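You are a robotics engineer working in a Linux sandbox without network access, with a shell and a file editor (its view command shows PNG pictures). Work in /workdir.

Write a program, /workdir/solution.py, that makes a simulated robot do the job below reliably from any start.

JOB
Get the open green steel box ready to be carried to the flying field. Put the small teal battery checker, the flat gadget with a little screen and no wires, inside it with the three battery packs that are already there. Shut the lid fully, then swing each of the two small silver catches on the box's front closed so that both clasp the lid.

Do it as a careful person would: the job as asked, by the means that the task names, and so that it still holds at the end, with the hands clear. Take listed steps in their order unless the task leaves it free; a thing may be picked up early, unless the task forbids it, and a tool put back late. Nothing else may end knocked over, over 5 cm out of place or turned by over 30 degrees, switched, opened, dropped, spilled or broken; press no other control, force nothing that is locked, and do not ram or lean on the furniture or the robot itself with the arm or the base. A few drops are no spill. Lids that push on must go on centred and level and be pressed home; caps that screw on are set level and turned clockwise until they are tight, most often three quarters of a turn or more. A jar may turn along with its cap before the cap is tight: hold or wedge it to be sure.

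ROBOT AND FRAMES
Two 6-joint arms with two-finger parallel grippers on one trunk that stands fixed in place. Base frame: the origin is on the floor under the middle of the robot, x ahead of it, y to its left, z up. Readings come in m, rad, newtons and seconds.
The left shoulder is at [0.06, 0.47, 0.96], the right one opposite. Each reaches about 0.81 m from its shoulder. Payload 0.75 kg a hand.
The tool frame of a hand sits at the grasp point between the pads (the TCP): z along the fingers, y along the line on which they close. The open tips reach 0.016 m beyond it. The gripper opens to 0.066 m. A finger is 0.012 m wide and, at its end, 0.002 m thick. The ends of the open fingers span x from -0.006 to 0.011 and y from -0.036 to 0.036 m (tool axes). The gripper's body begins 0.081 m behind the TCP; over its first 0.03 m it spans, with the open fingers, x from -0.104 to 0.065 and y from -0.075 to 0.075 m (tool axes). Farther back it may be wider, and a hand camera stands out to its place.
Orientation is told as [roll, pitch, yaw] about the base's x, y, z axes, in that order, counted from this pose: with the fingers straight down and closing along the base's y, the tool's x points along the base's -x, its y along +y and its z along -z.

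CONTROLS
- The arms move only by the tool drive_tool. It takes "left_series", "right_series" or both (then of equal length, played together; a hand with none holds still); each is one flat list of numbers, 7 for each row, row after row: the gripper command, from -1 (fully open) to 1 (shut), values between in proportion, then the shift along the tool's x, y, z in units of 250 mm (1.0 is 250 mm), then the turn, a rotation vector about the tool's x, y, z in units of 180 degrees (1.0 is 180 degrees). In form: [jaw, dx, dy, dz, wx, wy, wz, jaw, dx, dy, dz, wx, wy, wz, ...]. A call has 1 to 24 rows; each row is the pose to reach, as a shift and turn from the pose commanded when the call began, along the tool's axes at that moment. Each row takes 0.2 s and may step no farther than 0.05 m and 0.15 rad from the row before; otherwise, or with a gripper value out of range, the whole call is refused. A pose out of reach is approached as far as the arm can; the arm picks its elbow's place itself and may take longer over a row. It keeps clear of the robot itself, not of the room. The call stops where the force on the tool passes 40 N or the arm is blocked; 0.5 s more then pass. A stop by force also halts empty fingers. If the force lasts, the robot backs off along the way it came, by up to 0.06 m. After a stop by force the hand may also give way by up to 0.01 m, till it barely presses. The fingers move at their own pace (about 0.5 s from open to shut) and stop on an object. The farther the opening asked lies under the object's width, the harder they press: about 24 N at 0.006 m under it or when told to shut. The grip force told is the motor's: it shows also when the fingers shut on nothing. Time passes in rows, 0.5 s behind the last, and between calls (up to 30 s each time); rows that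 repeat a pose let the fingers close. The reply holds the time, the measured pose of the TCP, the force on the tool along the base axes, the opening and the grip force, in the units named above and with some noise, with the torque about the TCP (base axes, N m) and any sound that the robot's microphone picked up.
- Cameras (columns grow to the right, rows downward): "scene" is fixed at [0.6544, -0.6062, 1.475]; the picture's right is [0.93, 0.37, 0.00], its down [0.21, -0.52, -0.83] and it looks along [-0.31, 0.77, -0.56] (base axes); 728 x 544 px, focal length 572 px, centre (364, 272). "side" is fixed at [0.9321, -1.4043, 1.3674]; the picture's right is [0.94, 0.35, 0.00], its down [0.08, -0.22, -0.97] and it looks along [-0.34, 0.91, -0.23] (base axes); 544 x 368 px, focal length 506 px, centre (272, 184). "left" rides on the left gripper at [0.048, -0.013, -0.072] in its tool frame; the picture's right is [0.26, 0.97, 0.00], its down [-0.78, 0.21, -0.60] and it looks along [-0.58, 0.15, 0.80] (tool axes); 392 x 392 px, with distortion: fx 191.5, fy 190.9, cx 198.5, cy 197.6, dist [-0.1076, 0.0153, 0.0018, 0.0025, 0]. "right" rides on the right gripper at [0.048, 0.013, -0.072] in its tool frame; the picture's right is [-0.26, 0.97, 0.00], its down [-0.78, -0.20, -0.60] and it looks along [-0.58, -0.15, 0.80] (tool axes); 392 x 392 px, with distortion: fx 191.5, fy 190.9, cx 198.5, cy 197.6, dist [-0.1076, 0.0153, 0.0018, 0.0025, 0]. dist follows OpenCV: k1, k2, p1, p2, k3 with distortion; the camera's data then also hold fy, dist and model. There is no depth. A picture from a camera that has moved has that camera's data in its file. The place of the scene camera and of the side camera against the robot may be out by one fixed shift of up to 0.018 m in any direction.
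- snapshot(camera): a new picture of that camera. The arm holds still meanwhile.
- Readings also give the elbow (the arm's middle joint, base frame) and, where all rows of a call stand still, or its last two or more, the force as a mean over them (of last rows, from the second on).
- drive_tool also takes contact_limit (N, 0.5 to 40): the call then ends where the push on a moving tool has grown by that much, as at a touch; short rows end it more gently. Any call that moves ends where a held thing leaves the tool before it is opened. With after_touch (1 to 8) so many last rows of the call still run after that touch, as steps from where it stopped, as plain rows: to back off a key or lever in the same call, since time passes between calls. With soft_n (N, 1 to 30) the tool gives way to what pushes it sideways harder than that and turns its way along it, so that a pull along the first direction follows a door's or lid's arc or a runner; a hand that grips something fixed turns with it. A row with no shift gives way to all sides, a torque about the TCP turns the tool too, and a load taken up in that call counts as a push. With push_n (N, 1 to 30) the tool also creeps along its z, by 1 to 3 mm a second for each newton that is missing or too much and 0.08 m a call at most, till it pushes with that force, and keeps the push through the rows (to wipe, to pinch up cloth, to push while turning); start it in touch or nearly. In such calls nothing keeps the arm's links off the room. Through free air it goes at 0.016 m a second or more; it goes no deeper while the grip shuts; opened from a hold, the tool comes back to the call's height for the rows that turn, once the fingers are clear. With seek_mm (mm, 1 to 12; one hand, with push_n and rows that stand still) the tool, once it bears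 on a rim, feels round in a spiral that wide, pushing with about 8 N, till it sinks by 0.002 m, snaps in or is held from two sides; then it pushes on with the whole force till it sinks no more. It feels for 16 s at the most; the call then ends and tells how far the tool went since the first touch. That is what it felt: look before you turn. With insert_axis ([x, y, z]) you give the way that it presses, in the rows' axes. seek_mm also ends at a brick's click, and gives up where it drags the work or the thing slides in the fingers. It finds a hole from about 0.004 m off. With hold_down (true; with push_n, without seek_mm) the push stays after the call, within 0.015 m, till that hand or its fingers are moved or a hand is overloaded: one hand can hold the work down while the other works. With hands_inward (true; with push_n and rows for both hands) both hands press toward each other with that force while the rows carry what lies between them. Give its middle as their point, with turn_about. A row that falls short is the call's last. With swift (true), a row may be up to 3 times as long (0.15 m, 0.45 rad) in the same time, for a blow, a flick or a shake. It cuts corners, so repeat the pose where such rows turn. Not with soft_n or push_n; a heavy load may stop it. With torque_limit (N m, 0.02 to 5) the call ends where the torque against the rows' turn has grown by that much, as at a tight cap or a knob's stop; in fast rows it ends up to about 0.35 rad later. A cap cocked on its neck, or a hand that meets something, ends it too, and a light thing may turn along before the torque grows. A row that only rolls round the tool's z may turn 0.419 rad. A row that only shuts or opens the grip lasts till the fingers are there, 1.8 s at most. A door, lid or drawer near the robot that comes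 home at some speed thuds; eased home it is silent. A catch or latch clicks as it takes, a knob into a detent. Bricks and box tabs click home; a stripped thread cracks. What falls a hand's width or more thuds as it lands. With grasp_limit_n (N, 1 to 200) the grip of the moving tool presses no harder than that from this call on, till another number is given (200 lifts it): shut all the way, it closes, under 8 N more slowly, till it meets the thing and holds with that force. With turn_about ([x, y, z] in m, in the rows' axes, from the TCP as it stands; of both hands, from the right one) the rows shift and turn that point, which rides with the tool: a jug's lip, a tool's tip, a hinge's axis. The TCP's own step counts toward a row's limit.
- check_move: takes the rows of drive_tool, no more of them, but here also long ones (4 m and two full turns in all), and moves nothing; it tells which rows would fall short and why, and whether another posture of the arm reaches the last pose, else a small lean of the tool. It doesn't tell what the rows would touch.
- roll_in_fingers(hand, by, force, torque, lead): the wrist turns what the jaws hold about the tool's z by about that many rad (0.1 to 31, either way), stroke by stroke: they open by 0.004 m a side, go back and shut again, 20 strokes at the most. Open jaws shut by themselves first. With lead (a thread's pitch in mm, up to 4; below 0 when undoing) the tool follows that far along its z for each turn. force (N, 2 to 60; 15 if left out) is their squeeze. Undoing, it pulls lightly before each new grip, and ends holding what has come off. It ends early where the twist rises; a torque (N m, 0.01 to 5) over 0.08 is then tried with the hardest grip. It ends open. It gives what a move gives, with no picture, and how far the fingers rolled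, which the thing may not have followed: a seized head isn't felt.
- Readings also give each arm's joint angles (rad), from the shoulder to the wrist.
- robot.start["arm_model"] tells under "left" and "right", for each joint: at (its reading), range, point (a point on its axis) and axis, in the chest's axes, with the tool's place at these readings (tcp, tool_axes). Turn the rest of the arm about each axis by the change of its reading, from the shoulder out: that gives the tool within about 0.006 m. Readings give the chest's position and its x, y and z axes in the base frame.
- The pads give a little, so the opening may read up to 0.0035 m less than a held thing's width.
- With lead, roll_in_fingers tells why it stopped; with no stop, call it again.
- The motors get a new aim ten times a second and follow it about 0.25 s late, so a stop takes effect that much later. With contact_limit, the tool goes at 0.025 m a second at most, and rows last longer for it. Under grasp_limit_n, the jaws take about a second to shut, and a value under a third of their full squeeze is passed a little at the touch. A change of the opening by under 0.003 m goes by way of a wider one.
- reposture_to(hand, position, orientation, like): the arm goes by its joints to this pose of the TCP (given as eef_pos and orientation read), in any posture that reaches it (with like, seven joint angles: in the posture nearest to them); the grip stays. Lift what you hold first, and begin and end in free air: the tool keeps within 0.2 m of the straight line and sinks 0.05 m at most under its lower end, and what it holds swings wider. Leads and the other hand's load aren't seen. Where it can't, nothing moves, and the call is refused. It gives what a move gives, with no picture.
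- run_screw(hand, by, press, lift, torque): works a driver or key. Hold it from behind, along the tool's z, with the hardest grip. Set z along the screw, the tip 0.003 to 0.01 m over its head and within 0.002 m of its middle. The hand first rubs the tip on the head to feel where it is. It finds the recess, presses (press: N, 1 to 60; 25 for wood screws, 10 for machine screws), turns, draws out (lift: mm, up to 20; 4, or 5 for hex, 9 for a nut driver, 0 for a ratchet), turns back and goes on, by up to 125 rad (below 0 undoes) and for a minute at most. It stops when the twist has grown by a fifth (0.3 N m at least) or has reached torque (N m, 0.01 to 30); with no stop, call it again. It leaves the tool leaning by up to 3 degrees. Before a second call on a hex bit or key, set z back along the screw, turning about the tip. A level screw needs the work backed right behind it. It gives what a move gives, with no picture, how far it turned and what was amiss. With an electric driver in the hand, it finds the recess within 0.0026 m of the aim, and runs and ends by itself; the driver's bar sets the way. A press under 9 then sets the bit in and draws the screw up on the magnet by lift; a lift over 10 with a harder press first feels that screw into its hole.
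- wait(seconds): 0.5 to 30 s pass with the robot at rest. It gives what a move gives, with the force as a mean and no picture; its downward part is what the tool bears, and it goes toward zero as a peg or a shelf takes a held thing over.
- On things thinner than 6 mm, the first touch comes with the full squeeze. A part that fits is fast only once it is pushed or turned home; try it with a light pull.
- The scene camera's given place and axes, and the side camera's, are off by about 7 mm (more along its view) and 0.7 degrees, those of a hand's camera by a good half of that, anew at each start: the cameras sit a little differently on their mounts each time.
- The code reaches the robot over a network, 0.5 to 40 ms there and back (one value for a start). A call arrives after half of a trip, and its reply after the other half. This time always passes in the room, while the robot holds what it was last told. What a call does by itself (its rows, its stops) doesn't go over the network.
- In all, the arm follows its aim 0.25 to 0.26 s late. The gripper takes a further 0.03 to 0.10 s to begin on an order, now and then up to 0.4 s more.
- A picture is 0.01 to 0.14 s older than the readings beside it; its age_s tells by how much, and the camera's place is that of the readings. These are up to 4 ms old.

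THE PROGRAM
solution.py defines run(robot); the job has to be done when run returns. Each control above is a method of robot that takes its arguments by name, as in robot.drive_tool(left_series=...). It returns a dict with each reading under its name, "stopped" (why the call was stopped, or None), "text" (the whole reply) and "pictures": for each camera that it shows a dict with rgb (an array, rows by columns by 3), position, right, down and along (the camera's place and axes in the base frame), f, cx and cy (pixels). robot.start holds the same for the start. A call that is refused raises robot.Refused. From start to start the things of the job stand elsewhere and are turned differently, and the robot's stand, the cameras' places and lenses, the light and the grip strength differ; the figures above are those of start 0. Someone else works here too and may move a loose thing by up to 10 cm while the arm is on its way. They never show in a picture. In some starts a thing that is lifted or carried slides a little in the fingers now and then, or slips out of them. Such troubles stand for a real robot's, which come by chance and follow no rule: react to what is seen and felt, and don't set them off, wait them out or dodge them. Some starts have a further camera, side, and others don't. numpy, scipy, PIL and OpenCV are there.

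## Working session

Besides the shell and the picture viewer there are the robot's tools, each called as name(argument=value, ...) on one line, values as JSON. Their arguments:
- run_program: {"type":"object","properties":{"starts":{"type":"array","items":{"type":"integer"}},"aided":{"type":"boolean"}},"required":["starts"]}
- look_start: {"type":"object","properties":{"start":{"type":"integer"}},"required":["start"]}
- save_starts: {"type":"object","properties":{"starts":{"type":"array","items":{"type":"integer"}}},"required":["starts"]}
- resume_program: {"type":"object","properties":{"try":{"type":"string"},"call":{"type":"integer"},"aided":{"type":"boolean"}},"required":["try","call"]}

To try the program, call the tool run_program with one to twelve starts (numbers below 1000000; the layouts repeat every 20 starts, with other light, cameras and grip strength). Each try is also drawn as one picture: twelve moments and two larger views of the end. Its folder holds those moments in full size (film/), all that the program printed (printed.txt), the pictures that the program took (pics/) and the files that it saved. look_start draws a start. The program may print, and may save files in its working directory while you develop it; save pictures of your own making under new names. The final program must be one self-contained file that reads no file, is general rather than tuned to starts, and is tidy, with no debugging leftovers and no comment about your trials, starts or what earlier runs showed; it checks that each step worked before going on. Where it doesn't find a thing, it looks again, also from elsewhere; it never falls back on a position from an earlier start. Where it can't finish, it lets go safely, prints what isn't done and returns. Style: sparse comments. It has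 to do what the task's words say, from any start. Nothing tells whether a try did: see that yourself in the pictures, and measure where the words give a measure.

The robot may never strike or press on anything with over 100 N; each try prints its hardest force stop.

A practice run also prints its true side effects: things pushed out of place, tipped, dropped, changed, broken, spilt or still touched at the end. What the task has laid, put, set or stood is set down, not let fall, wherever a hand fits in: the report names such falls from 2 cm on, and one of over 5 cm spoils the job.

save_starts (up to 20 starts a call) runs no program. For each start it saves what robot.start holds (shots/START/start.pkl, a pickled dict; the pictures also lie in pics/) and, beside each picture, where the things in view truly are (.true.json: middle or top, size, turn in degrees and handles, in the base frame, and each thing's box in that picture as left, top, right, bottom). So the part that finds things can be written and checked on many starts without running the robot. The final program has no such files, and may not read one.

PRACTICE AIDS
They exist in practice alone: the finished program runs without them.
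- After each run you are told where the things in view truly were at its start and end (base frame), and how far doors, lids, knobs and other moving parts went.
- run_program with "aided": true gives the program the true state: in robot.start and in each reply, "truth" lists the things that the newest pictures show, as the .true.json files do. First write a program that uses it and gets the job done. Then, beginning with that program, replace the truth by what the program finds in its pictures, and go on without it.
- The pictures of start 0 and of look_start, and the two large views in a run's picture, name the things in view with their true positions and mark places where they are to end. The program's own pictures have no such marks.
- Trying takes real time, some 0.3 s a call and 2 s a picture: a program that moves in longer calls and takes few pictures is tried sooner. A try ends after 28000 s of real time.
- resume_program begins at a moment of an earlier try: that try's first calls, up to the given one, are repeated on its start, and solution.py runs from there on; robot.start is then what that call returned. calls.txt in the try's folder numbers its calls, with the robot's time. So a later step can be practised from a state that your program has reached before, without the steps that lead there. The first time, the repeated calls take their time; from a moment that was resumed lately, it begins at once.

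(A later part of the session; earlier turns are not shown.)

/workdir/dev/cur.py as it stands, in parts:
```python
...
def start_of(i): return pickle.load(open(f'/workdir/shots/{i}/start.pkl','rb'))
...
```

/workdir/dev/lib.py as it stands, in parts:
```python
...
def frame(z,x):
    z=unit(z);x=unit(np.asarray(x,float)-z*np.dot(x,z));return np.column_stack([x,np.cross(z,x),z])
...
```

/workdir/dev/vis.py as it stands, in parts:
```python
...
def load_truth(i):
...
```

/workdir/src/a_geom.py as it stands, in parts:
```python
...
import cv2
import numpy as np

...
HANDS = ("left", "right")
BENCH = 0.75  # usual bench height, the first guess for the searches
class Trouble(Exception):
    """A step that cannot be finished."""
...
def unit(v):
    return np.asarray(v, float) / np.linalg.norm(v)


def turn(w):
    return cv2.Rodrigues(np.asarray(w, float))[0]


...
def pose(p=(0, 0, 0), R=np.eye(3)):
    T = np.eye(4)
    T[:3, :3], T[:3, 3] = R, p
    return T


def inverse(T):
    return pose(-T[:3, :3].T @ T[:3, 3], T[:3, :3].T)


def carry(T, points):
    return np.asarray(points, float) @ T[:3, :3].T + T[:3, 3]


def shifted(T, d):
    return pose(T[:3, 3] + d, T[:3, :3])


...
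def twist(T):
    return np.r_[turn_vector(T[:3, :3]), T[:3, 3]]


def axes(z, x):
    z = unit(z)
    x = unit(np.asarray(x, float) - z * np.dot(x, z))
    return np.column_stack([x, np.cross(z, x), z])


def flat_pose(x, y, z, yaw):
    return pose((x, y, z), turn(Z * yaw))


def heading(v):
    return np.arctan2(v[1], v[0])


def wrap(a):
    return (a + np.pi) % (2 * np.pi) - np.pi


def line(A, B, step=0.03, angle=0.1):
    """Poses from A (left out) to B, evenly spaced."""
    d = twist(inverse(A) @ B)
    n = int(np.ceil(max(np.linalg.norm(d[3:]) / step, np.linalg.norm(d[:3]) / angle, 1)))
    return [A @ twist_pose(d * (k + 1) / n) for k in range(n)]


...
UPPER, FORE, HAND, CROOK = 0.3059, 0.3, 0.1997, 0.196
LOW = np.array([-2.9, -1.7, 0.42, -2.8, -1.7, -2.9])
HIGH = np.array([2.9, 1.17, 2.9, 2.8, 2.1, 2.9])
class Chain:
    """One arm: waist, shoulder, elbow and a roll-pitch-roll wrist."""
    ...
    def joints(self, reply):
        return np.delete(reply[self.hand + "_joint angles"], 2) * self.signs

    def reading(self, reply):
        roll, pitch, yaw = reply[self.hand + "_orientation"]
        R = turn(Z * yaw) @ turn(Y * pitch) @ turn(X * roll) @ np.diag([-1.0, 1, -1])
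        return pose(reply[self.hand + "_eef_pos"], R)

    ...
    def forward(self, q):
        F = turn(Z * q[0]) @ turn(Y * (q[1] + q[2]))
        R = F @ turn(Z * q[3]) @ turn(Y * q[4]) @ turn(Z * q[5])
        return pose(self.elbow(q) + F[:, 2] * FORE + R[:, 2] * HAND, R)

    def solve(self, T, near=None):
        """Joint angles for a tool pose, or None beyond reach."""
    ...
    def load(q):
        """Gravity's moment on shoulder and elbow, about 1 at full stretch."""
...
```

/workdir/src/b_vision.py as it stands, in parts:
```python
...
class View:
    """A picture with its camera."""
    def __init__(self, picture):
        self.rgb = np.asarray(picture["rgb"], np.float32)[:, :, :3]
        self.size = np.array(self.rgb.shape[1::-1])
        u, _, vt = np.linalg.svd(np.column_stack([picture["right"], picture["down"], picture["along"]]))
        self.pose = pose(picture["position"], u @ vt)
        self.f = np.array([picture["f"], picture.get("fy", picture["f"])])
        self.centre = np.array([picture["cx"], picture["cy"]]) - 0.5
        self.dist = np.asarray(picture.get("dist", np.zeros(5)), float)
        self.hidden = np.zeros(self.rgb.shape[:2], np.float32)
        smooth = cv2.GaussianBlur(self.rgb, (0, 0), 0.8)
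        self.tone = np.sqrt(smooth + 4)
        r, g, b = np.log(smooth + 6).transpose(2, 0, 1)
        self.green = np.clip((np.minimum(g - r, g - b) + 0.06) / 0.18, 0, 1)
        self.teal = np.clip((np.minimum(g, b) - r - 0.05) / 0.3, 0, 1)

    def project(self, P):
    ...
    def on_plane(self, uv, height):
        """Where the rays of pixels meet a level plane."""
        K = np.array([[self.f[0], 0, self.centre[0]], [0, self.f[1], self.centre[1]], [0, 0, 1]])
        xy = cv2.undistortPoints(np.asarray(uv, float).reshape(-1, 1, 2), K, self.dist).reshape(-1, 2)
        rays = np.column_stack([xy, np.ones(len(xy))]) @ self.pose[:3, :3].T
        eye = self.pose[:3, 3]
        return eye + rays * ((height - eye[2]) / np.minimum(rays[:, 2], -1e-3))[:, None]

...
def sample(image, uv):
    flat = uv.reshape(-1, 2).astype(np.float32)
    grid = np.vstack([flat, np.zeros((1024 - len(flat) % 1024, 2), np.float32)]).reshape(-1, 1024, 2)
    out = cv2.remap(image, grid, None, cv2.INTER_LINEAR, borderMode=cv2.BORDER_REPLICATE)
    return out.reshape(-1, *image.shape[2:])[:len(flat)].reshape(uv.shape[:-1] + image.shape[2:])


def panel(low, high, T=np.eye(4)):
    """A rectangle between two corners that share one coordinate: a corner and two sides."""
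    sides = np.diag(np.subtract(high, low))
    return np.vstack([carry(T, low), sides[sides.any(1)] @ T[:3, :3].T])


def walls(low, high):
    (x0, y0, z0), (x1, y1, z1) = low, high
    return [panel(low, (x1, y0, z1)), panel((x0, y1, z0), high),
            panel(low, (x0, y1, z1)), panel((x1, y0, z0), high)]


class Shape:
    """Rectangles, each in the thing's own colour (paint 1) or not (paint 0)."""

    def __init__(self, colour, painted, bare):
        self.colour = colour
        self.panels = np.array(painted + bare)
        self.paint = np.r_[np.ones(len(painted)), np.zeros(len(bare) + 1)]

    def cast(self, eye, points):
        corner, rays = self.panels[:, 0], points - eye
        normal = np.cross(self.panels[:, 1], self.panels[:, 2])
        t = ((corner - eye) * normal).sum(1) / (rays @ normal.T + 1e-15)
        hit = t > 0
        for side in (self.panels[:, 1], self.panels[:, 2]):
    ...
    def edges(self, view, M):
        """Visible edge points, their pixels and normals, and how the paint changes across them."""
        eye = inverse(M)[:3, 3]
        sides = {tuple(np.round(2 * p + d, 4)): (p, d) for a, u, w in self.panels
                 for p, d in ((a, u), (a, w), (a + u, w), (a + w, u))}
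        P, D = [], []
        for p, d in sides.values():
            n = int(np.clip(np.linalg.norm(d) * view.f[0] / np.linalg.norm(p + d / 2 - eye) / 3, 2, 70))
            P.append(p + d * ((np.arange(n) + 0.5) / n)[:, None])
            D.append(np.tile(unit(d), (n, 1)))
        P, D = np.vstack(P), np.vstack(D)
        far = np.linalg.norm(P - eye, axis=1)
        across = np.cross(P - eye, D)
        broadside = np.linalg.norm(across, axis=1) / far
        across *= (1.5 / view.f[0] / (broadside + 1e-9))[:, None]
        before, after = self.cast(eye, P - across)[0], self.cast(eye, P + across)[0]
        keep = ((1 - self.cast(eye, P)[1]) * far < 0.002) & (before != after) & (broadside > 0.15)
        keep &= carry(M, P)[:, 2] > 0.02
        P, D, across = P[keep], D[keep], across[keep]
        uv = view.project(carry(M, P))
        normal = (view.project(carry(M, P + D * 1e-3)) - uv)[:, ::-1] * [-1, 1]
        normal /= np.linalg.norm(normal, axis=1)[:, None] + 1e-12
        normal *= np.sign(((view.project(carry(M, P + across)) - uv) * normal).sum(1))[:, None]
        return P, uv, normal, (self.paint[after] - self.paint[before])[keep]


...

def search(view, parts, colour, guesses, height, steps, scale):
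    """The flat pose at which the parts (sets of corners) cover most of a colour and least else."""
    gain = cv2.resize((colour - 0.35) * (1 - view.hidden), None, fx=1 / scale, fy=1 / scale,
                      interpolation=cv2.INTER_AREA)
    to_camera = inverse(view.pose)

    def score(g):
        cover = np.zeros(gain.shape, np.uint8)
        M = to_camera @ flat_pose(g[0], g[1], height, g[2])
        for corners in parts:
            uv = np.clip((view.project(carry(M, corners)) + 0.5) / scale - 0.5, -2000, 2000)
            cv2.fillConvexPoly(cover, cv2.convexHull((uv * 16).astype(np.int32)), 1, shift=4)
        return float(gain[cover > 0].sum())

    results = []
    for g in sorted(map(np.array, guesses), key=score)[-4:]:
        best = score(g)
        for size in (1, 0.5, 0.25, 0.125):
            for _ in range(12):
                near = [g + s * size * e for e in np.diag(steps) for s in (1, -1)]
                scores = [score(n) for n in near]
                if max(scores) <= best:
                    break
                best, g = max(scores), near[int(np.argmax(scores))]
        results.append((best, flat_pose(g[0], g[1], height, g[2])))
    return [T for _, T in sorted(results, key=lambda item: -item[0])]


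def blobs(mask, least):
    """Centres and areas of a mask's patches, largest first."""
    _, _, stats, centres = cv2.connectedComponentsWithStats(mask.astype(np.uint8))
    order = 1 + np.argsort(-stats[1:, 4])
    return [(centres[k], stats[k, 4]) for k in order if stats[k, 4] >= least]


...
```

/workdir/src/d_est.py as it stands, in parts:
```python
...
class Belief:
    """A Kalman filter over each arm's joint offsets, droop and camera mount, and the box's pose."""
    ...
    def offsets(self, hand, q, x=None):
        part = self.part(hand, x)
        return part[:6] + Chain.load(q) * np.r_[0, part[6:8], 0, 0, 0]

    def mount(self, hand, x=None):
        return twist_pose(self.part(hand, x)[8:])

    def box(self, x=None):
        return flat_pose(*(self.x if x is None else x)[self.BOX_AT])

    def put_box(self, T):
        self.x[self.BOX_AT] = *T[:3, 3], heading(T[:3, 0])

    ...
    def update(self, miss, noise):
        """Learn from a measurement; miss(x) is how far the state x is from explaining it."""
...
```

View /workdir/v/s.png

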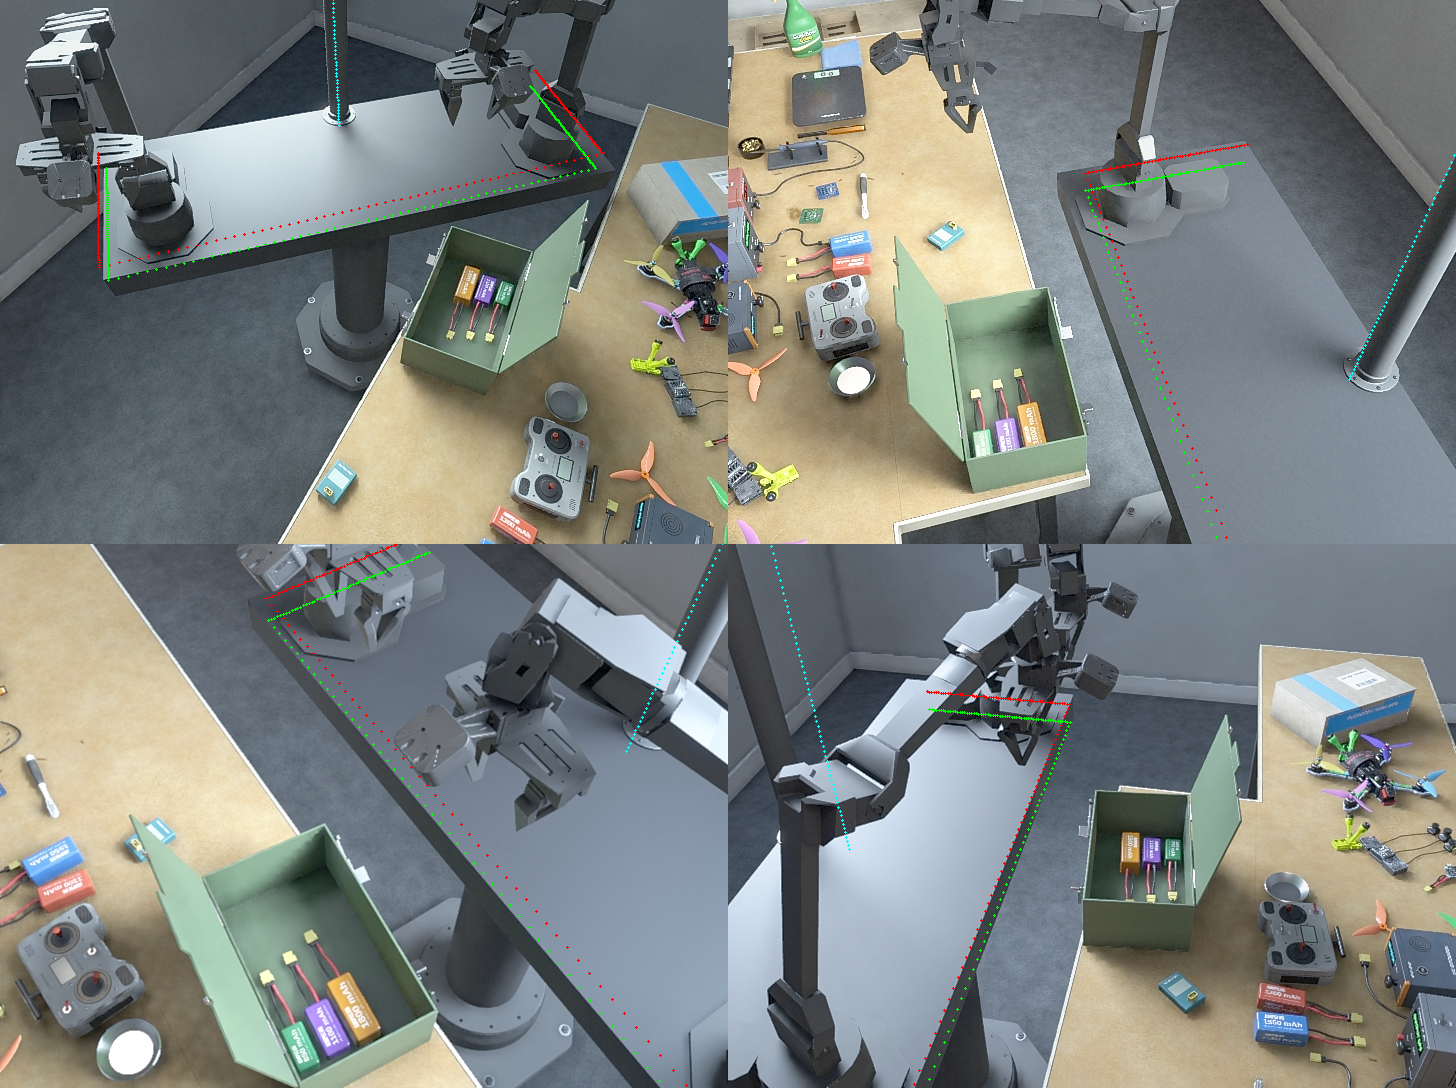

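```bash
cd /workdir; python3 - <<'E'
import re
s=open('src/b_vision.py').read()
# rounded shapes
s=s.replace('''    """Rectangles, each in the thing's own colour (paint 1) or not (paint 0)."""

    def __init__(self, colour, painted, bare):
        self.colour = colour
''','''    """Rectangles, each in the thing's own colour (paint 1) or not (paint 0), padded by a rounding."""

    def __init__(self, colour, painted, bare, rounding=0.0):
        self.colour, self.rounding = colour, rounding
''')
s=s.replace('''        keep &= carry(M, P)[:, 2] > 0.02
        P, D, across = P[keep], D[keep], across[keep]
''','''        change = self.paint[after] - self.paint[before]
        keep &= (carry(M, P)[:, 2] > 0.02) & ((change != 0) | (self.rounding == 0))
        P, D, across, change = P[keep], D[keep], across[keep], change[keep]
        P = P - across * (change * self.rounding / np.linalg.norm(across, axis=1))[:, None]
''')
s=s.replace("return P, uv, normal, (self.paint[after] - self.paint[before])[keep]","return P, uv, normal, change")
i=s.index('def search(');j=s.index('def blobs(')
s=s[:i]+'''def climb(score, guess, steps):
    """The best score near a guess, and where it is."""
    guess = np.array(guess, float)
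    best = score(guess)
    for size in (1, 0.5, 0.25, 0.125):
        for _ in range(12):
            near = [guess + s * size * e for e in np.diag(steps) for s in (1, -1)]
            scores = [score(n) for n in near]
            if max(scores) <= best:
                break
            best, guess = max(scores), near[int(np.argmax(scores))]
    return best, guess


def patches(mask, least):
    """Convex outlines of a mask's patches, largest first."""
    outlines = cv2.findContours(mask.astype(np.uint8), cv2.RETR_EXTERNAL, cv2.CHAIN_APPROX_SIMPLE)[0]
    outlines = sorted((c for c in outlines if cv2.contourArea(c) >= least), key=cv2.contourArea, reverse=True)
    return [cv2.convexHull(c)[:, 0].astype(np.float32) for c in outlines]


def middle(outline):
    m = cv2.moments(outline)
    return m["m10"] / m["m00"], m["m01"] / m["m00"]


def corners(low, high):
    return np.array(list(itertools.product(*zip(low, high))))


'''
s=s.replace('''        self.teal = np.clip((np.minimum(g, b) - r - 0.05) / 0.3, 0, 1)
''','''        self.teal = np.clip((np.minimum(g, b) - r - 0.08) / 0.3, 0, 1)
        self.surely_teal = (self.teal > 0.45) & (b - g < 0.42 * (g - r)) & (g - b < 0.06 * (g - r)) & (g > 3.5)
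''')
open('src/b_vision.py','w').write(s)
E
cat > src/c_things.py <<'E'
# ------------------------------------------------------------------ things
# Box frame: origin under its middle, x to the right along its front, y toward the hinge.
# Checker frame: origin in the middle of its body, x along its length, z through its screen.

BOX = np.array([0.15, 0.09, 0.109])
HINGE = np.array([0, 0.092, 0.111])
LID_OPEN = np.radians(105)
TAB = np.array([0, -0.1125, 0.112])
CATCH = np.array([0.09, -0.097, 0.076])
CATCH_OPEN = np.radians(60)
CHECKER = np.array([0.033, 0.022, 0.0075])


def lid_pose(angle):
    return pose(HINGE, turn(-X * angle)) @ pose(-HINGE)


def catch_pose(side, angle):
    """A catch's frame: origin on its pivot, z along its hook. Side is -1 for the left one, else 1."""
    return pose(CATCH * [side, 1, 1], turn(Y * side * angle))


def box_shape(lid):
    x, y, z = BOX
    L = lid_pose(lid)
    painted = walls((-x, -y, 0), BOX) + [
        panel((-x, -y, 0.003), (x, y, 0.003)),
        panel((-0.152, -0.092, 0.112), (0.152, 0.09, 0.112), L),
        panel((-0.0355, TAB[1], 0.114), (0.0355, -0.088, 0.114), L)]
    label = panel((-0.049, -y - 3e-4, 0.037), (0.049, -y - 3e-4, 0.0735))
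    return Shape("green", painted, [label])


def checker_shape(rounding=0.003):
    core = CHECKER - rounding
    flip = [1, 1, -1]
    return Shape("teal", walls(-core, core) + [panel(-core, core * flip), panel(-core * flip, core)], [], rounding)


def spot_box(view, lid):
    """Flat poses at which the box covers most green and least else in a view, best first."""
    mask = cv2.morphologyEx(np.uint8(view.green * (1 - view.hidden) > 0.7), cv2.MORPH_OPEN, np.ones((5, 5)))
    found = patches(cv2.morphologyEx(mask, cv2.MORPH_CLOSE, np.ones((11, 11))), 600)
    if not found:
        return []
    gain = cv2.resize((view.green - 0.35) * (1 - view.hidden), None, fx=0.25, fy=0.25, interpolation=cv2.INTER_AREA)
    parts = corners(BOX * [-1, -1, 0], BOX), carry(lid_pose(lid), corners(BOX * [-1, -1, 1], BOX))
    to_camera = inverse(view.pose)

    def score(g):
        cover = np.zeros(gain.shape, np.uint8)
        M = to_camera @ flat_pose(g[0], g[1], BENCH, g[2])
        for part in parts:
            uv = np.clip((view.project(carry(M, part)) + 0.5) / 4 - 0.5, -2000, 2000)
            cv2.fillConvexPoly(cover, cv2.convexHull((uv * 16).astype(np.int32)), 1, shift=4)
        return float(gain[cover > 0].sum())

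    x, y, _ = view.on_plane(middle(found[0]), BENCH + 0.1)[0]
    near = np.linspace(-0.15, 0.15, 7)
    guesses = sorted(itertools.product(x + near, y + near, np.arange(18) * np.pi / 9), key=score)[-4:]
    results = sorted((climb(score, g, (0.025, 0.025, 0.17)) for g in guesses), key=lambda item: -item[0])
    return [flat_pose(g[0], g[1], BENCH, g[2]) for _, g in results]


def spot_checkers(view, ground):
    """Teal patches as (how well the checker's outline matches, from 0 to 1; its flat pose), best first."""
    mask = cv2.morphologyEx(np.uint8(view.surely_teal & (view.hidden < 0.5)), cv2.MORPH_CLOSE, np.ones((5, 5)))
    to_camera, body, height = inverse(view.pose), corners(0.001 - CHECKER, CHECKER - 0.001), ground + CHECKER[2]
    results = []
    for outline in patches(mask, 30)[:12]:
        x, y, _ = view.on_plane(middle(outline), height)[0]
        if np.hypot(x, y) > 1.3:
            continue

        def overlap(g):
            uv = view.project(carry(to_camera @ flat_pose(g[0], g[1], height, g[2]), body))
            model = cv2.convexHull(uv.astype(np.float32))
            both = cv2.intersectConvexConvex(outline, model)[0]
            return both / (cv2.contourArea(outline) + cv2.contourArea(model) - both)

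        guess = max(((x, y, yaw) for yaw in np.arange(8) * np.pi / 8), key=overlap)
        match, g = climb(overlap, guess, (0.004, 0.004, 0.2))
        results.append((match, flat_pose(g[0], g[1], height, g[2])))
    return sorted(results, key=lambda item: -item[0])


E
cat > src/c_zhand.py <<'E'
# ---------------------------------------------------------------- the hand

FULL_OPEN = 0.066
# Cross-sections of a finger in the tool frame: z, x from and to, y from and to (outward from its pad).
FINGER = np.array([[0.0165, -0.002, 0.0082, 0, 0.0004], [-0.033, -0.021, 0.0165, 0.0056, 0.0278],
                   [-0.042, -0.0245, 0.024, 0.007, 0.028], [-0.051, -0.028, 0.025, 0.0076, 0.028],
                   [-0.08, -0.022, 0.02, 0.0076, 0.03]])
FINGERTIP = np.array([0.003, 0, 0.0165])


def fingers(width, count=13, back=-0.08):
    """Corners of cross-sections from the tip back, by finger, section and corner."""
    z = np.linspace(FINGER[0, 0], back, count)
    x0, x1, y0, y1 = (np.interp(-z, -FINGER[:, 0], column) for column in FINGER.T[1:])
    one = np.array([[x, y + width / 2, z] for x in (x0, x1) for y in (y0, y1)]).transpose(2, 0, 1)
    return np.array([one, one * [1, -1, 1]])


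def finger_mask(view, M, width):
    """The pixels that a hand at M in the camera's frame covers."""
    mask = np.zeros(view.hidden.shape, np.uint8)
    for finger in view.project(carry(M, fingers(width))):
        for k in range(len(finger) - 1):
            cv2.fillConvexPoly(mask, cv2.convexHull(finger[k:k + 2].reshape(-1, 2).astype(np.int32)), 1)
    return cv2.dilate(mask, np.ones((5, 5))).astype(np.float32)


def finger_shift(views, M, width):
    """How far the fingers' outline in a hand's pictures lies from where M puts it, in the tool frame."""
    sections = fingers(width, 25, -0.02)
    ends = np.linspace(sections[:, 0, 0], sections[:, 0, 3], 6, axis=1)
    edges = [*sections[:, :, 0], *sections[:, :, 3], *ends]
    points = np.vstack(edges)
    along = np.vstack([np.gradient(views[0].project(carry(M, edge)), axis=0) for edge in edges])
    across = 0.8 * along[:, ::-1] * [-1, 1] / np.linalg.norm(along, axis=1)[:, None]
    shift = np.zeros(3)
    for reach, count in ((0.012, 25), (0.0015, 13)):
        trials = shift + np.array(list(itertools.product(np.linspace(-reach, reach, count), repeat=3)))
        uv = views[0].project(carry(M, points + trials[:, None]))
        contrast = sum(np.linalg.norm(sample(v.tone, uv + across) - sample(v.tone, uv - across), axis=-1)**0.5
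                       for v in views)
        shift = trials[contrast.sum(1).argmax()]
    return shift


def rim(low, high, T=np.eye(4)):
    """Points along the edges of a block."""
    ticks = [np.linspace(a, b, int((b - a) / 0.014) + 2) for a, b in zip(low, high)]
    points = np.array(list(itertools.product(*ticks)))
    return carry(T, points[(np.isclose(points, low) | np.isclose(points, high)).sum(1) >= 2])


GRIPPER = np.vstack([rim((-0.032, -0.075, -0.115), (0.022, 0.075, -0.078)),
                     rim((-0.036, -0.025, -0.2), (0.028, 0.025, -0.125)),
                     rim((0.046, -0.021, -0.092), (0.065, 0.021, -0.073)),
                     rim((-0.023, -0.022, -0.016), (0.023, 0.022, 0.016), pose((-0.081, 0, -0.116), turn(Y * 0.43)))])


E
cat > dev/f4.py <<'E'
from dev.cur import *
from dev.vis import load_truth
np.set_printoptions(precision=1)
for i in range(20):
    st=start_of(i);B,C=load_truth(i);out=[]
    for cam,p in st['pictures'].items():
        v=View(p);t=time.time()
        if cam in HANDS:
            M=inverse(v.pose)@Chain(st,cam).reading(st);d=finger_shift([v],M,0.066);v.hidden=finger_mask(v,M@pose(d),0.066)
        for m,T in spot_checkers(v,0.75):
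            e=np.linalg.norm((T-C)[:2,3]);ya=np.degrees(wrap(2*(heading(T[:3,0])-heading(C[:3,1])))/2)
            if e<0.06: out.append('%s %.2f (%.0f %.0f)'%(cam,m,e*1000,ya))
            elif m>0.5: out.append('FALSE-%s %.2f %s'%(cam,m,carry(inverse(B),T[:3,3])[:2]*100))
    print(i,' '.join(out))
E
python3 -m dev.f4
```

```text
0 scene 0.90 (7 3) right 0.76 (21 3) side 0.77 (32 6) FALSE-side 0.55 [ 2.3 43.6]
1 scene 0.83 (12 2) FALSE-scene 0.63 [-31.7  59.0] right 0.82 (13 -5) side 0.89 (12 0) FALSE-side 0.57 [-37.3  62.7]
2 scene 0.93 (14 -0) FALSE-left 0.77 [-47.3  56.8] side 0.76 (19 14)
3 FALSE-scene 0.69 [-20.2  51.3] scene 0.66 (16 2) FALSE-left 0.65 [-49.4  37.7] side 0.79 (13 9) FALSE-side 0.73 [-49.7  40.8] FALSE-side 0.69 [-64.4  40.8]
4 scene 0.91 (22 2) side 0.83 (25 -2)
5 scene 0.90 (15 1) FALSE-scene 0.66 [-21.4  54.2] FALSE-left 0.77 [-43.6  48.4] side 0.77 (13 5)
6 scene 0.93 (19 1) FALSE-scene 0.58 [-68.8  41.8] right 0.72 (39 22) FALSE-left 0.62 [-60.0  40.3] side 0.72 (7 22)
7 scene 0.91 (23 -0) FALSE-scene 0.50 [-36.0  56.7] FALSE-left 0.58 [-60.0  37.3] side 0.79 (10 -5)
8 scene 0.31 (35 72) scene 0.26 (32 75) right 0.82 (5 -4) left 0.29 (21 -66) side 0.86 (16 5)
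9 scene 0.92 (15 0) FALSE-left 0.60 [-57.3  44.7] side 0.66 (20 -12)
10 scene 0.92 (11 -1) right 0.94 (50 -4) FALSE-right 0.70 [20.5 51.6] left 0.90 (28 -2) FALSE-left 0.71 [-40.2  61.0] side 0.73 (14 -2)
11 scene 0.81 (43 5) right 0.74 (20 1) side 0.81 (23 -5)
12 scene 0.90 (4 0) FALSE-scene 0.60 [-39.8  49.5] right 0.80 (42 -6) FALSE-right 0.66 [85.9 13.2] left 0.76 (26 20) FALSE-left 0.64 [-39.8  62.7] side 0.84 (8 2) FALSE-side 0.77 [-88.6  34.7] FALSE-side 0.69 [-67.9  33.5]
13 scene 0.88 (17 2) FALSE-scene 0.68 [-29.4  46.9] FALSE-scene 0.60 [-48.6  28.3] side 0.70 (20 -20)
14 scene 0.87 (8 -3) FALSE-scene 0.72 [15.8 43.5] FALSE-left 0.67 [-62.3  37.3] side 0.75 (4 10)
15 scene 0.93 (17 -2) FALSE-scene 0.61 [-63.3  47.4] right 0.94 (46 3) FALSE-left 0.55 [-32.0  66.7] side 0.68 (2 30)
16 scene 0.93 (15 -2) right 0.28 (42 62) FALSE-left 0.79 [-55.7  46.0] side 0.93 (18 2) FALSE-side 0.58 [10.0 27.6] FALSE-side 0.58 [ 6.3 21.3]
17 scene 0.94 (4 1) FALSE-scene 0.64 [-23.8  60.4] right 0.81 (31 -11) FALSE-right 0.56 [36.3 43.9] FALSE-left 0.54 [-49.3  50.3] side 0.77 (10 -2) FALSE-side 0.70 [-72.4  49.0] FALSE-side 0.66 [-25.0  64.3] FALSE-side 0.62 [45.6 24.4]
18 scene 0.88 (14 1) right 0.76 (15 2) FALSE-right 0.59 [18.0 28.7] FALSE-right 0.56 [20.9 44.5] left 0.87 (8 -2) FALSE-left 0.68 [-11.9   2.8] side 0.82 (6 8) FALSE-side 0.54 [-36.1  59.7] FALSE-side 0.51 [-11.2 -28.2]
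19 scene 0.89 (2 -0) side 0.79 (16 -13)
```

```bash
cd /workdir; cat > src/d_zroom.py <<'E'
# --------------------------------------------------------------- obstacles

def block(low, high, T=np.eye(4)):
    return T @ pose(np.add(low, high) / 2), np.subtract(high, low) / 2


def distance(blocks, points):
    """Each point's distance to the nearest block, below zero inside one."""
    frames, halves = (np.array(part) for part in zip(*blocks))
    d = np.abs((points - frames[:, None, :3, 3]) @ frames[:, :3, :3]) - halves[:, None]
    return (np.linalg.norm(np.maximum(d, 0), axis=2) + np.minimum(d.max(2), 0)).min(0)


class Room:
    """What the arms have to keep clear of."""

    def __init__(self, belief):
        self.belief, self.lid, self.arms = belief, LID_OPEN, []

    def blocks(self, lid=None):
        B, (x, y, z) = self.belief.box(), BOX + 0.001
        L = B @ lid_pose(self.lid if lid is None else lid)
        stand = pose(np.mean([arm.shoulder for arm in self.arms], axis=0))
        return [block((-2, -2, -1), (2, 2, 0), B), block((-2, 0.3, 0), (2, 2, 0.16), B),
                block((-x, -y - 0.008, 0), (x, 0.003 - y, z), B), block((-x, y - 0.003, 0), (x, y, z), B),
                block((-x, -y, 0), (0.003 - x, y, z), B), block((x - 0.003, -y, 0), (x, y, z), B),
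                block((-0.125, -0.04, 0), (-0.025, y, 0.038), B), block((-0.025, -0.03, 0), (0.05, 0.08, 0.015), B),
                block((-0.1, -0.12, 0.045), (-0.055, -y, 0.085), B), block((0.055, -0.12, 0.045), (0.1, -y, 0.085), B),
                block((-x, -0.094, 0.108), (x, y, 0.116), L), block((-0.093, TAB[1], 0.108), (0.093, -y, 0.116), L),
                block((-0.3, -0.61, -0.3), (0.13, 0.61, -0.125), stand),
                block((-0.26, -0.04, -0.2), (-0.16, 0.04, 0.8), stand)]

    def clearance(self, arm, q, touching=False, lid=None, other=None):
        """The least gap round an arm at q. When touching, its fingertips and their load don't count."""
        points, radii = arm.body(q, touching)
        gap = (distance(self.blocks(lid) + [block((-0.06, -0.06, -0.2), (0.06, 0.06, 0.03), pose(arm.shoulder))],
                        points) - radii).min()
        far, far_radii = other or self.arms[1 - self.arms.index(arm)].body()
        if np.linalg.norm(far[far_radii > 0, None] - points[radii > 0], axis=2).min() < 0.5:
            gap = min(gap, (cdist(points, far) - radii[:, None] - far_radii).min())
        return gap


E
cat > src/e_arm.py <<'E'
# ------------------------------------------------------------------ motion

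REST = np.array([0, -0.25, 1.55, 0, 1.84, 0])


def strain(path):
    """A cost for postures that are stretched, folded, near a joint's end or near the wrist's dead point."""
    q = np.array(path)
    room = np.minimum(q - LOW, HIGH - q).min(0)
    return np.maximum(0.3 - room, 0).sum() * 2 + max(0.45 - q[:, 4].min(), 0) * 3


class Arm(Chain):
    """Drives one arm to true poses, making up for its offsets, sag and joint friction."""

    def __init__(self, robot, hand, room):
        super().__init__(robot.start, hand)
        self.robot, self.room, self.belief = robot, room, room.belief
        room.arms.append(self)
        self.reply = robot.start
        self.q = self.measured(self.reading(robot.start), self.joints(robot.start))
        self.slack = np.zeros(6)
        self.opening = FULL_OPEN
        self.held = None
        self.lens = inverse(self.reading(robot.start)) @ View(robot.start["pictures"][hand]).pose
        self.finger_views = []

    def measured(self, T, near):
        q = self.solve(T, near)
        return near if q is None or near[2] < 0.3 else near + wrap(q - near)

    def friction(self, q):
        return (np.array([2.6, 2.5, 6.5, 2.1, 4.5, 3.3]) + self.load(q) * [0, 20.4, 2.5, 0, 0, 0]) * 1e-3

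    def sag(self, q):
        return self.load(q) * [0, -0.027, -0.0093, 0, 0, 0]

    def tool(self, q=None, x=None):
        q = self.q if q is None else q
        return self.forward(q + self.belief.offsets(self.hand, q, x))

    def eye(self, x=None):
        """The camera's true pose in the tool frame."""
        return self.belief.mount(self.hand, x) @ self.lens

    def camera(self, x=None):
        return self.tool(x=x) @ self.eye(x)

    @property
    def width(self):
        return self.reply[self.hand + "_gripper_width"]

    def body(self, q=None, touching=False):
        """Points on the hand, its load and the links, with their radii."""
        q = self.q if q is None else q
        T = self.tool(q)
        local = [GRIPPER, fingers(self.width)[:, 3 * touching:].reshape(-1, 3)]
        if self.held is not None and not touching:
            local.append(rim(-CHECKER, CHECKER, self.held))
        hand, elbow = carry(T, np.vstack(local)), self.elbow(q)
        links = np.vstack([np.linspace(carry(T, -Z * HAND), elbow, 9), np.linspace(elbow, self.shoulder, 7)[1:-2]])
        return np.vstack([hand, links]), np.r_[np.zeros(len(hand)), np.full(len(links), 0.042)]

    def look(self):
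        view = View(self.robot.snapshot(camera=self.hand)["pictures"][self.hand])
        q = self.measured(view.pose @ inverse(self.lens), self.q)
        self.slack, self.q = self.slack + self.q - q, q
        return self.place_view(view)

    def place_view(self, view):
        """Give a picture its true camera pose; the first ones of the open hand show how the camera sits."""
        if self.width > FULL_OPEN - 0.002 and len(self.finger_views) < 3:
            self.finger_views.append(view)
            M, spot = inverse(self.lens), np.array([0, 0, 0.005])
            seen = carry(M, spot + finger_shift(self.finger_views, M, self.width))
            noise = 0.004 / len(self.finger_views)**1.5
            self.belief.update(lambda x: carry(inverse(self.eye(x)), spot) - seen, np.eye(3) * noise**2)
        view.pose = self.camera()
        view.hidden = finger_mask(view, inverse(self.eye()), self.width)
        return view

    def drive(self, path, rest=1, touch=False, **options):
        """Play a path of joint readings, a row each. Returns why it stopped, or None."""
        aims, last, slack = [self.q + self.slack + self.sag(self.q)], self.q, self.slack
        for q in path:
            play = self.friction(q)
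            slack = np.clip(slack + 10 * (q - last), -play, play)
            if len(aims) == 1:
                aims.append(last + slack + self.sag(last))
            aims.append(q + slack + self.sag(q))
            last = q
        poses = [self.forward(aims[0])]
        for q in aims[1:]:
            poses += line(poses[-1], self.forward(q), 0.047, 0.14)
        poses += [poses[-1]] * rest
        jaw = float(np.clip(1 - 2 * self.opening / FULL_OPEN, -1, 1))
        before, stopped = self.q, None
        for first in range(0, len(poses) - 1, 24):
            rows = []
            for T in poses[first + 1:first + 25]:
                d = twist(inverse(poses[first]) @ T)
                rows += [jaw, *(d[3:] / 0.25).tolist(), *(d[:3] / np.pi).tolist()]
            self.reply = self.robot.drive_tool(**{self.hand + "_series": rows}, **options)
            stopped = self.reply["stopped"]
            if stopped:
                break
        self.q = self.measured(self.reading(self.reply), self.joints(self.reply))
        self.slack = np.zeros(6) if stopped else wrap(aims[-1] - self.sag(self.q) - self.q)
        if not touch and not stopped:
            play = self.friction(self.q)
            sliding = (np.abs(self.q - before) > 0.006) & (np.abs(slack) > 0.99 * self.friction(last))
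            self.slack = np.where(sliding, slack, np.clip(self.slack, -play, play))
        return stopped

    def joint_path(self, poses, near=None):
        """Joint readings that put the tool truly at these poses without a jump, or None."""
        path = []
        for T in poses:
            q = self.solve(T, near)
            if q is None:
                return None
            q = q - self.belief.offsets(self.hand, q)
            if (q < LOW).any() or (q > HIGH).any() or (path and np.abs(q - near).max() > 0.9):
                return None
            path.append(q)
            near = q
        return path

    def follow(self, poses, **options):
        path = self.joint_path(poses, self.q)
        if path is None:
            raise Trouble(f"the {self.hand} arm cannot reach")
        return self.drive(path, **options)

    def move(self, T, step=0.015, **options):
        return self.follow(line(self.tool(), T, step), **options)

    def grip(self, opening, **options):
        self.opening = opening
        return self.drive([], rest=4, touch=True, **options)

    def swing(self, postures):
        path = []
        for a, b in zip([self.q] + postures, postures):
            reach = np.linalg.norm(self.forward(a)[:3, 3] - self.forward(b)[:3, 3])
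            path += list(np.linspace(a, b, int(max(reach / 0.03, np.abs(b - a).max() / 0.1)) + 2)[1:])
        return path

    def travel(self, goal):
        """Go to a posture by a way that is clear."""
        ends = [self.q, goal]
        gaps = [self.room.clearance(self, q) - 0.004 for q in ends]
        places = [self.forward(q)[:3, 3] for q in ends]

        def clear(q):
            away = np.linalg.norm(self.forward(q)[:3, 3] - places, axis=1)
            return self.room.clearance(self, q) >= min(0.03, *(gaps + 0.25 * away))

        def raised(q, by):
            path = self.joint_path([shifted(self.tool(q), Z * by)], q)
            return path or [q - [0, by / 0.6, 0, 0, 0, 0]]

        ways = [[]] + [way for by in (0.06, 0.15) for way in (
            raised(self.q, by), raised(goal, by), raised(self.q, by) + raised(goal, by))]
        high = [np.r_[q[0], REST[1:3], q[3:]] for q in ends]
        ways += [raised(self.q, by) + high + raised(goal, by) for by in (0.06, 0.15)]
        chance = np.random.default_rng(0)
        ways += [[np.clip(q + chance.normal(0, 0.3, 6), LOW, HIGH) for q in ends] for _ in range(150)]
        for way in ways:
            path = self.swing(way + [goal])
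            if all(clear(q) for q in path):
                if self.drive(path):
                    raise Trouble(f"the {self.hand} arm was stopped on its way")
                return
        raise Trouble(f"the {self.hand} arm has no clear way")

    def park(self):
        if np.abs(self.q - REST).max() > 0.1:
            self.travel(REST)

    def best(self, options, margin, touching=False, gap=None):
        """Of (cost, poses, ...) options the one this arm does best: (cost, joint path, option), or None."""
        ranked = []
        for option in options:
            path = self.joint_path(option[1])
            if path and min(q[4] for q in path) > 0.12:
                ranked.append((option[0] + strain(path) + 0.03 * np.abs(path[0] - self.q).sum(), path, option))
        gap = gap or (lambda path, option: min(self.room.clearance(self, q, touching) for q in path))
        best = None
        for cost, path, option in sorted(ranked, key=lambda item: item[0]):
            if best and cost >= best[0]:
                break
            free = gap(path, option)
            cost += 60 * max(margin + 0.012 - free, 0)
            if free >= margin and (not best or cost < best[0]):
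                best = cost, path, option
        return best

    def viewpoint(self, target, way, reach):
        """A posture from which the camera sees a point clear of the fingers, looking about this way."""
        ray, options = unit((-0.27, 0, 1)), []
        for lean in itertools.product(np.tan(np.radians(np.arange(-45, 46, 15))), repeat=2):
            for yaw in np.arange(12) * np.pi / 6:
                R = axes((*lean, -1), turn(Z * yaw)[:, 0])
                cost = 4 * np.linalg.norm(R @ ray - unit(way))
                if cost < 3:
                    options += [(cost + 10 * abs(far - reach), [pose(target - R @ (ray * far + self.lens[:3, 3]), R)])
                                for far in (reach, reach + 0.06)]
        return self.best(options, 0.025)

    def face(self, target, way, reach):
        found = self.viewpoint(target, way, reach)
        if not found:
            raise Trouble(f"the {self.hand} arm finds no place to look from")
        self.travel(found[1][0])
        return self.look()


E
sed -i 's/^import numpy as np$/import numpy as np\nfrom scipy.spatial.distance import cdist/' src/a_geom.py
cat > dev/fake.py <<'E'
from dev.cur import *
from dev.vis import load_truth
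class Fake:
    def __init__(s,i): s.start=start_of(i)
def setup(i):
    B,C=load_truth(i);bel=Belief();bel.put_box(B);room=Room(bel);rb=Fake(i)
    L,R=Arm(rb,'left',room),Arm(rb,'right',room);L.q=REST.copy();R.q=REST.copy()
    return B,C@pose(Z*CHECKER[2],turn(Z*np.pi/2)),room,L,R
E
cat > dev/p1.py <<'E'
from dev.fake import *
np.set_printoptions(precision=2)
FORK=0.045
def lid_path(lean,first,last,flip,angles):
    out=[]
    for a in angles:
        slope=np.interp(a,(0.1,1.75),(last,first))
        depth=np.interp(a,(0.1,0.25),(0.0115,0.02))
        d=np.array([0,np.cos(slope),-np.sin(slope)]);n=np.cross(X,d)
        R=axes(d*np.cos(lean)+X*np.sin(lean),X*flip)
        tip=TAB+d*depth/np.cos(slope)+X*0.01*np.sin(lean)
        out.append(lid_pose(a)@pose(tip+n*FORK/2-R@FINGERTIP,R))
    return out
def catch_path(side,tilt,lean,flip,angles):
    R=axes((side*np.tan(lean),np.tan(tilt),-1),(0,1,0));R=axes(R[:,2],Y*flip)
    inward=R[:,1]*np.sign(R[0,1])*-side
    return [pose(carry(catch_pose(side,a),(-side*0.0015,-0.015,-0.021))-inward*FULL_OPEN/2-R@FINGERTIP,R) for a in angles]
if __name__=='__main__':
  print(Chain(start_of(0),'left').forward(REST))
  for i in range(20):
    B,C,room,L,R=setup(i);t=time.time()
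    A=np.radians([99,80,60,40,20,8,0]);print(i,end=' ')
    opts=[(abs(l)*.5+abs(f+.1)+abs(e-.7)*2,[B@T for T in lid_path(l,f,e,s,A)],np.degrees([l,f,e]).round().astype(int).tolist(),s) for l in np.radians(np.arange(-45,46,15)) for f in np.radians([-30,-15,0,15]) for e in np.radians([25,35,45,55]) for s in(1,-1)]
    for arm in(L,R):
        arm.reply={**arm.reply,arm.hand+'_gripper_width':FORK}
        b=arm.best(opts,0.006,gap=lambda path,o:min(room.clearance(arm,q,True,a) for q,a in zip(path,A)))
        print(arm.hand[0],b and ('%.2f'%b[0],b[2][2:]),end=' ')
        arm.reply=arm.robot.start
    room.lid=0
    for side in(-1,1):
        print('|',end=' ')
        opts=[(abs(tl-.5)*2+abs(l-.2),[B@T for T in catch_path(side,tl,l,s,np.radians([80,40,-10]))],np.degrees([tl,l]).round().astype(int).tolist(),s) for tl in np.radians([20,25,30,35,40]) for l in np.radians([-5,5,15,25,35,45]) for s in(1,-1)]
        for arm in(L,R):
            b=arm.best(opts,0.002,True);print(arm.hand[0],b and ('%.2f'%b[0],b[2][2:]),end=' ')
    print('%.1fs'%(time.time()-t))
E
python3 -m dev.p1
```

```text
[[-1.00  0.00  0.00  0.33]
 [ 0.00  1.00  0.00  0.47]
 [-0.00  0.00 -1.00  1.15]
 [ 0.00  0.00  0.00  1.00]]
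0 l None r None | l None r None | l None r None 0.9s
1 l None r None | l None r None | l None r None 0.7s
2 l None r None | l None r None | l None r None 1.0s
3 l None r None | l None r None | l None r None 1.2s
4 l None r None | l None r None | l None r None 1.0s
5 l None r None | l None r None | l None r None 1.1s
6 l None r None | l None r None | l None r None 0.7s
7 l None r None | l None r None | l None r None 0.8s
8 l None r None | l None r None | l None r None 0.8s
9 l None r None | l None r None | l None r None 1.1s
10 l None r None | l None r None | l None r None 0.7s
11 l None r None | l None r None | l None r None 0.7s
12 l None r None | l None r None | l None r None 0.8s
13 l None r None | l None r None | l None r None 1.0s
14 l None r None | l None r None | l None r None 0.8s
15 l None r None | l None r None | l None r None 0.9s
16 l None r None | l None r None | l None r None 0.8s
17 l None r None | l None r None | l None r None 1.0s
18 l None r None | l None r None | l None r None 0.8s
19 l None r None | l None r None | l None r None 1.1s
```

```bash
cd /workdir; sed -i 's/np.linspace(elbow, self.shoulder, 7)\[1:-2\]/np.linspace(elbow, self.shoulder, 7)[1:4]/' src/e_arm.py; python3 - <<'E'
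from dev.p1 import *
B,C,room,L,R=setup(0)
A=np.radians([99,80,60,40,20,8,0])
for T in lid_path(.6,0,.7,-1,A):
    print(T[:3,3],T[:3,2],T[:3,0],L.solve(B@T))
print(room.clearance(L,REST))
p,r=L.body();print(len(p),[(distance([b],p)-r).min().round(3) for b in room.blocks()])
E
```

```text
[-0.00  0.15  0.30] [ 0.56 -0.14 -0.81] [-0.83 -0.09 -0.56] [-0.35  0.51  0.98 -0.46  1.23  0.57]
[-0.00  0.08  0.31] [ 0.56  0.02 -0.83] [-0.83  0.01 -0.56] [-0.53  0.33  1.24 -0.22  1.00  0.45]
[-0.00  0.01  0.29] [ 0.56  0.18 -0.80] [-0.83  0.13 -0.55] [-0.75  0.24  1.45  0.13  0.82  0.17]
[-0.00 -0.04  0.25] [ 0.56  0.34 -0.75] [-0.83  0.23 -0.51] [-0.95  0.27  1.60  0.58  0.73 -0.24]
[-0.00 -0.08  0.19] [ 0.56  0.48 -0.67] [-0.83  0.33 -0.46] [-1.10  0.39  1.69  1.01  0.76 -0.66]
[-0.00 -0.09  0.15] [ 0.56  0.56 -0.61] [-0.83  0.38 -0.41] [-1.17  0.49  1.70  1.20  0.83 -0.84]
[-0.00 -0.10  0.13] [ 0.56  0.63 -0.53] [-0.83  0.43 -0.36] [-1.22  0.58  1.69  1.34  0.92 -0.94]
0.08072705308400033
308 [np.float64(0.321), np.float64(0.267), np.float64(0.382), np.float64(0.33), np.float64(0.33), np.float64(0.557), np.float64(0.405), np.float64(0.483), np.float64(0.429), np.float64(0.532), np.float64(0.209), np.float64(0.249), np.float64(0.236), np.float64(0.411)]
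```

```bash
cd /workdir; python3 -m dev.p1
```

```text
[[-1.00  0.00  0.00  0.33]
 [ 0.00  1.00  0.00  0.47]
 [-0.00  0.00 -1.00  1.15]
 [ 0.00  0.00  0.00  1.00]]
0 l None r None | l None r None | l None r None 0.9s
1 l None r None | l None r None | l None r None 0.6s
2 l None r None | l None r None | l None r None 0.9s
3 l None r None | l None r None | l None r None 1.1s
4 l None r None | l None r None | l None r None 1.0s
5 l None r None | l None r None | l None r None 1.1s
6 l None r None | l None r None | l None r None 0.7s
7 l None r None | l None r None | l None r None 0.8s
8 l None r None | l None r None | l None r None 0.8s
9 l None r None | l None r None | l None r None 1.1s
10 l None r None | l None r None | l None r None 0.8s
11 l None r None | l None r None | l None r None 0.8s
12 l None r None | l None r None | l None r None 0.8s
13 l None r None | l None r None | l None r None 0.9s
14 l None r None | l None r None | l None r None 0.8s
15 l None r None | l None r None | l None r None 0.9s
16 l None r None | l None r None | l None r None 0.8s
17 l None r None | l None r None | l None r None 1.0s
18 l None r None | l None r None | l None r None 0.8s
19 l None r None | l None r None | l None r None 1.1s
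```

```bash
cd /workdir; python3 - <<'E'
from dev.p1 import *
B,C,room,L,R=setup(0)
A=np.radians([99,80,60,40,20,8,0])
path=L.joint_path([B@T for T in lid_path(.6,0,.7,-1,A)]);print(path)
for q,a in zip(path,A):
    p,r=L.body(q,True);print(room.clearance(L,q,True,a),np.array([(distance([b],p)-r).min() for b in room.blocks(a)]))
E
```

```text
[array([-0.35,  0.51,  0.98, -0.46,  1.23,  0.57]), array([-0.53,  0.33,  1.24, -0.22,  1.00,  0.45]), array([-0.75,  0.24,  1.45,  0.13,  0.82,  0.17]), array([-0.95,  0.27,  1.60,  0.58,  0.73, -0.24]), array([-1.10,  0.39,  1.69,  1.01,  0.76, -0.66]), array([-1.17,  0.49,  1.70,  1.20,  0.83, -0.84]), array([-1.22,  0.58,  1.69,  1.34,  0.92, -0.94])]
0.009228550104474337 [0.28 0.17 0.28 0.20 0.23 0.26 0.27 0.30 0.30 0.30 0.02 0.01 0.20 0.43]
0.009858891796962015 [0.30 0.23 0.23 0.20 0.23 0.25 0.27 0.29 0.26 0.26 0.02 0.01 0.22 0.41]
0.010298127212683077 [0.28 0.28 0.18 0.19 0.20 0.23 0.24 0.26 0.20 0.21 0.02 0.01 0.22 0.38]
0.01048147340706968 [0.23 0.32 0.12 0.18 0.16 0.19 0.19 0.22 0.15 0.16 0.02 0.01 0.22 0.34]
0.010857101018212195 [0.16 0.34 0.05 0.16 0.10 0.16 0.14 0.17 0.08 0.10 0.02 0.01 0.14 0.29]
0.010089792671328892 [0.12 0.36 0.03 0.16 0.08 0.15 0.12 0.14 0.05 0.07 0.03 0.01 0.10 0.27]
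0.010363157540030858 [0.09 0.37 0.02 0.16 0.07 0.15 0.10 0.13 0.04 0.06 0.03 0.01 0.07 0.26]
```

```bash
cd /workdir; python3 - <<'E'
from dev.p1 import *
B,C,room,L,R=setup(0)
A=np.radians([99,80,60,40,20,8,0])
print(L.best([(0,[B@T for T in lid_path(.6,0,.7,-1,A)])],0.006,gap=lambda path,o:min(room.clearance(L,q,True,a) for q,a in zip(path,A))))
E
grep -n "def best" -A 20 src/e_arm.py; ls src
```

```text
(np.float64(0.6260666393995432), [array([-0.35,  0.51,  0.98, -0.46,  1.23,  0.57]), array([-0.53,  0.33,  1.24, -0.22,  1.00,  0.45]), array([-0.75,  0.24,  1.45,  0.13,  0.82,  0.17]), array([-0.95,  0.27,  1.60,  0.58,  0.73, -0.24]), array([-1.10,  0.39,  1.69,  1.01,  0.76, -0.66]), array([-1.17,  0.49,  1.70,  1.20,  0.83, -0.84]), array([-1.22,  0.58,  1.69,  1.34,  0.92, -0.94])], (0, [array([[-0.58,  0.78,  0.24,  0.58],
       [ 0.59,  0.61, -0.53,  0.19],
       [-0.56, -0.17, -0.81,  1.05],
       [ 0.00,  0.00,  0.00,  1.00]]), array([[-0.50,  0.79,  0.36,  0.52],
       [ 0.66,  0.62, -0.43,  0.15],
       [-0.56,  0.02, -0.83,  1.06],
       [ 0.00,  0.00,  0.00,  1.00]]), array([[-0.41,  0.77,  0.49,  0.47],
       [ 0.73,  0.60, -0.33,  0.11],
       [-0.55,  0.22, -0.80,  1.04],
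       [ 0.00,  0.00,  0.00,  1.00]]), array([[-0.32,  0.72,  0.62,  0.43],
       [ 0.79,  0.56, -0.23,  0.08],
       [-0.51,  0.41, -0.75,  1.00],
       [ 0.00,  0.00,  0.00,  1.00]]), array([[-0.25,  0.64,  0.73,  0.40],
       [ 0.85,  0.50, -0.15,  0.06],
       [-0.46,  0.59, -0.67,  0.94],
       [ 0.00,  0.00,  0.00,  1.00]]), array([[-0.21,  0.58,  0.79,  0.39],
       [ 0.89,  0.45, -0.10,  0.05],
       [-0.41,  0.68, -0.61,  0.90],
       [ 0.00,  0.00,  0.00,  1.00]]), array([[-0.17,  0.51,  0.85,  0.38],
       [ 0.92,  0.40, -0.06,  0.04],
       [-0.36,  0.76, -0.53,  0.88],
       [ 0.00,  0.00,  0.00,  1.00]])]))
181:    def best(self, options, margin, touching=False, gap=None):
182-        """Of (cost, poses, ...) options the one this arm does best: (cost, joint path, option), or None."""
183-        ranked = []
184-        for option in options:
185-            path = self.joint_path(option[1])
186-            if path and min(q[4] for q in path) > 0.12:
187-                ranked.append((option[0] + strain(path) + 0.03 * np.abs(path[0] - self.q).sum(), path, option))
188-        gap = gap or (lambda path, option: min(self.room.clearance(self, q, touching) for q in path))
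189-        best = None
190-        for cost, path, option in sorted(ranked, key=lambda item: item[0]):
191-            if best and cost >= best[0]:
192-                break
193-            free = gap(path, option)
194-            cost += 60 * max(margin + 0.012 - free, 0)
195-            if free >= margin and (not best or cost < best[0]):
196-                best = cost, path, option
197-        return best
198-
199-    def viewpoint(self, target, way, reach):
200-        """A posture from which the camera sees a point clear of the fingers, looking about this way."""
201-        ray, options = unit((-0.27, 0, 1)), []
a_geom.py
b_vision.py
c_things.py
c_zhand.py
d_est.py
d_zroom.py
e_arm.py
```

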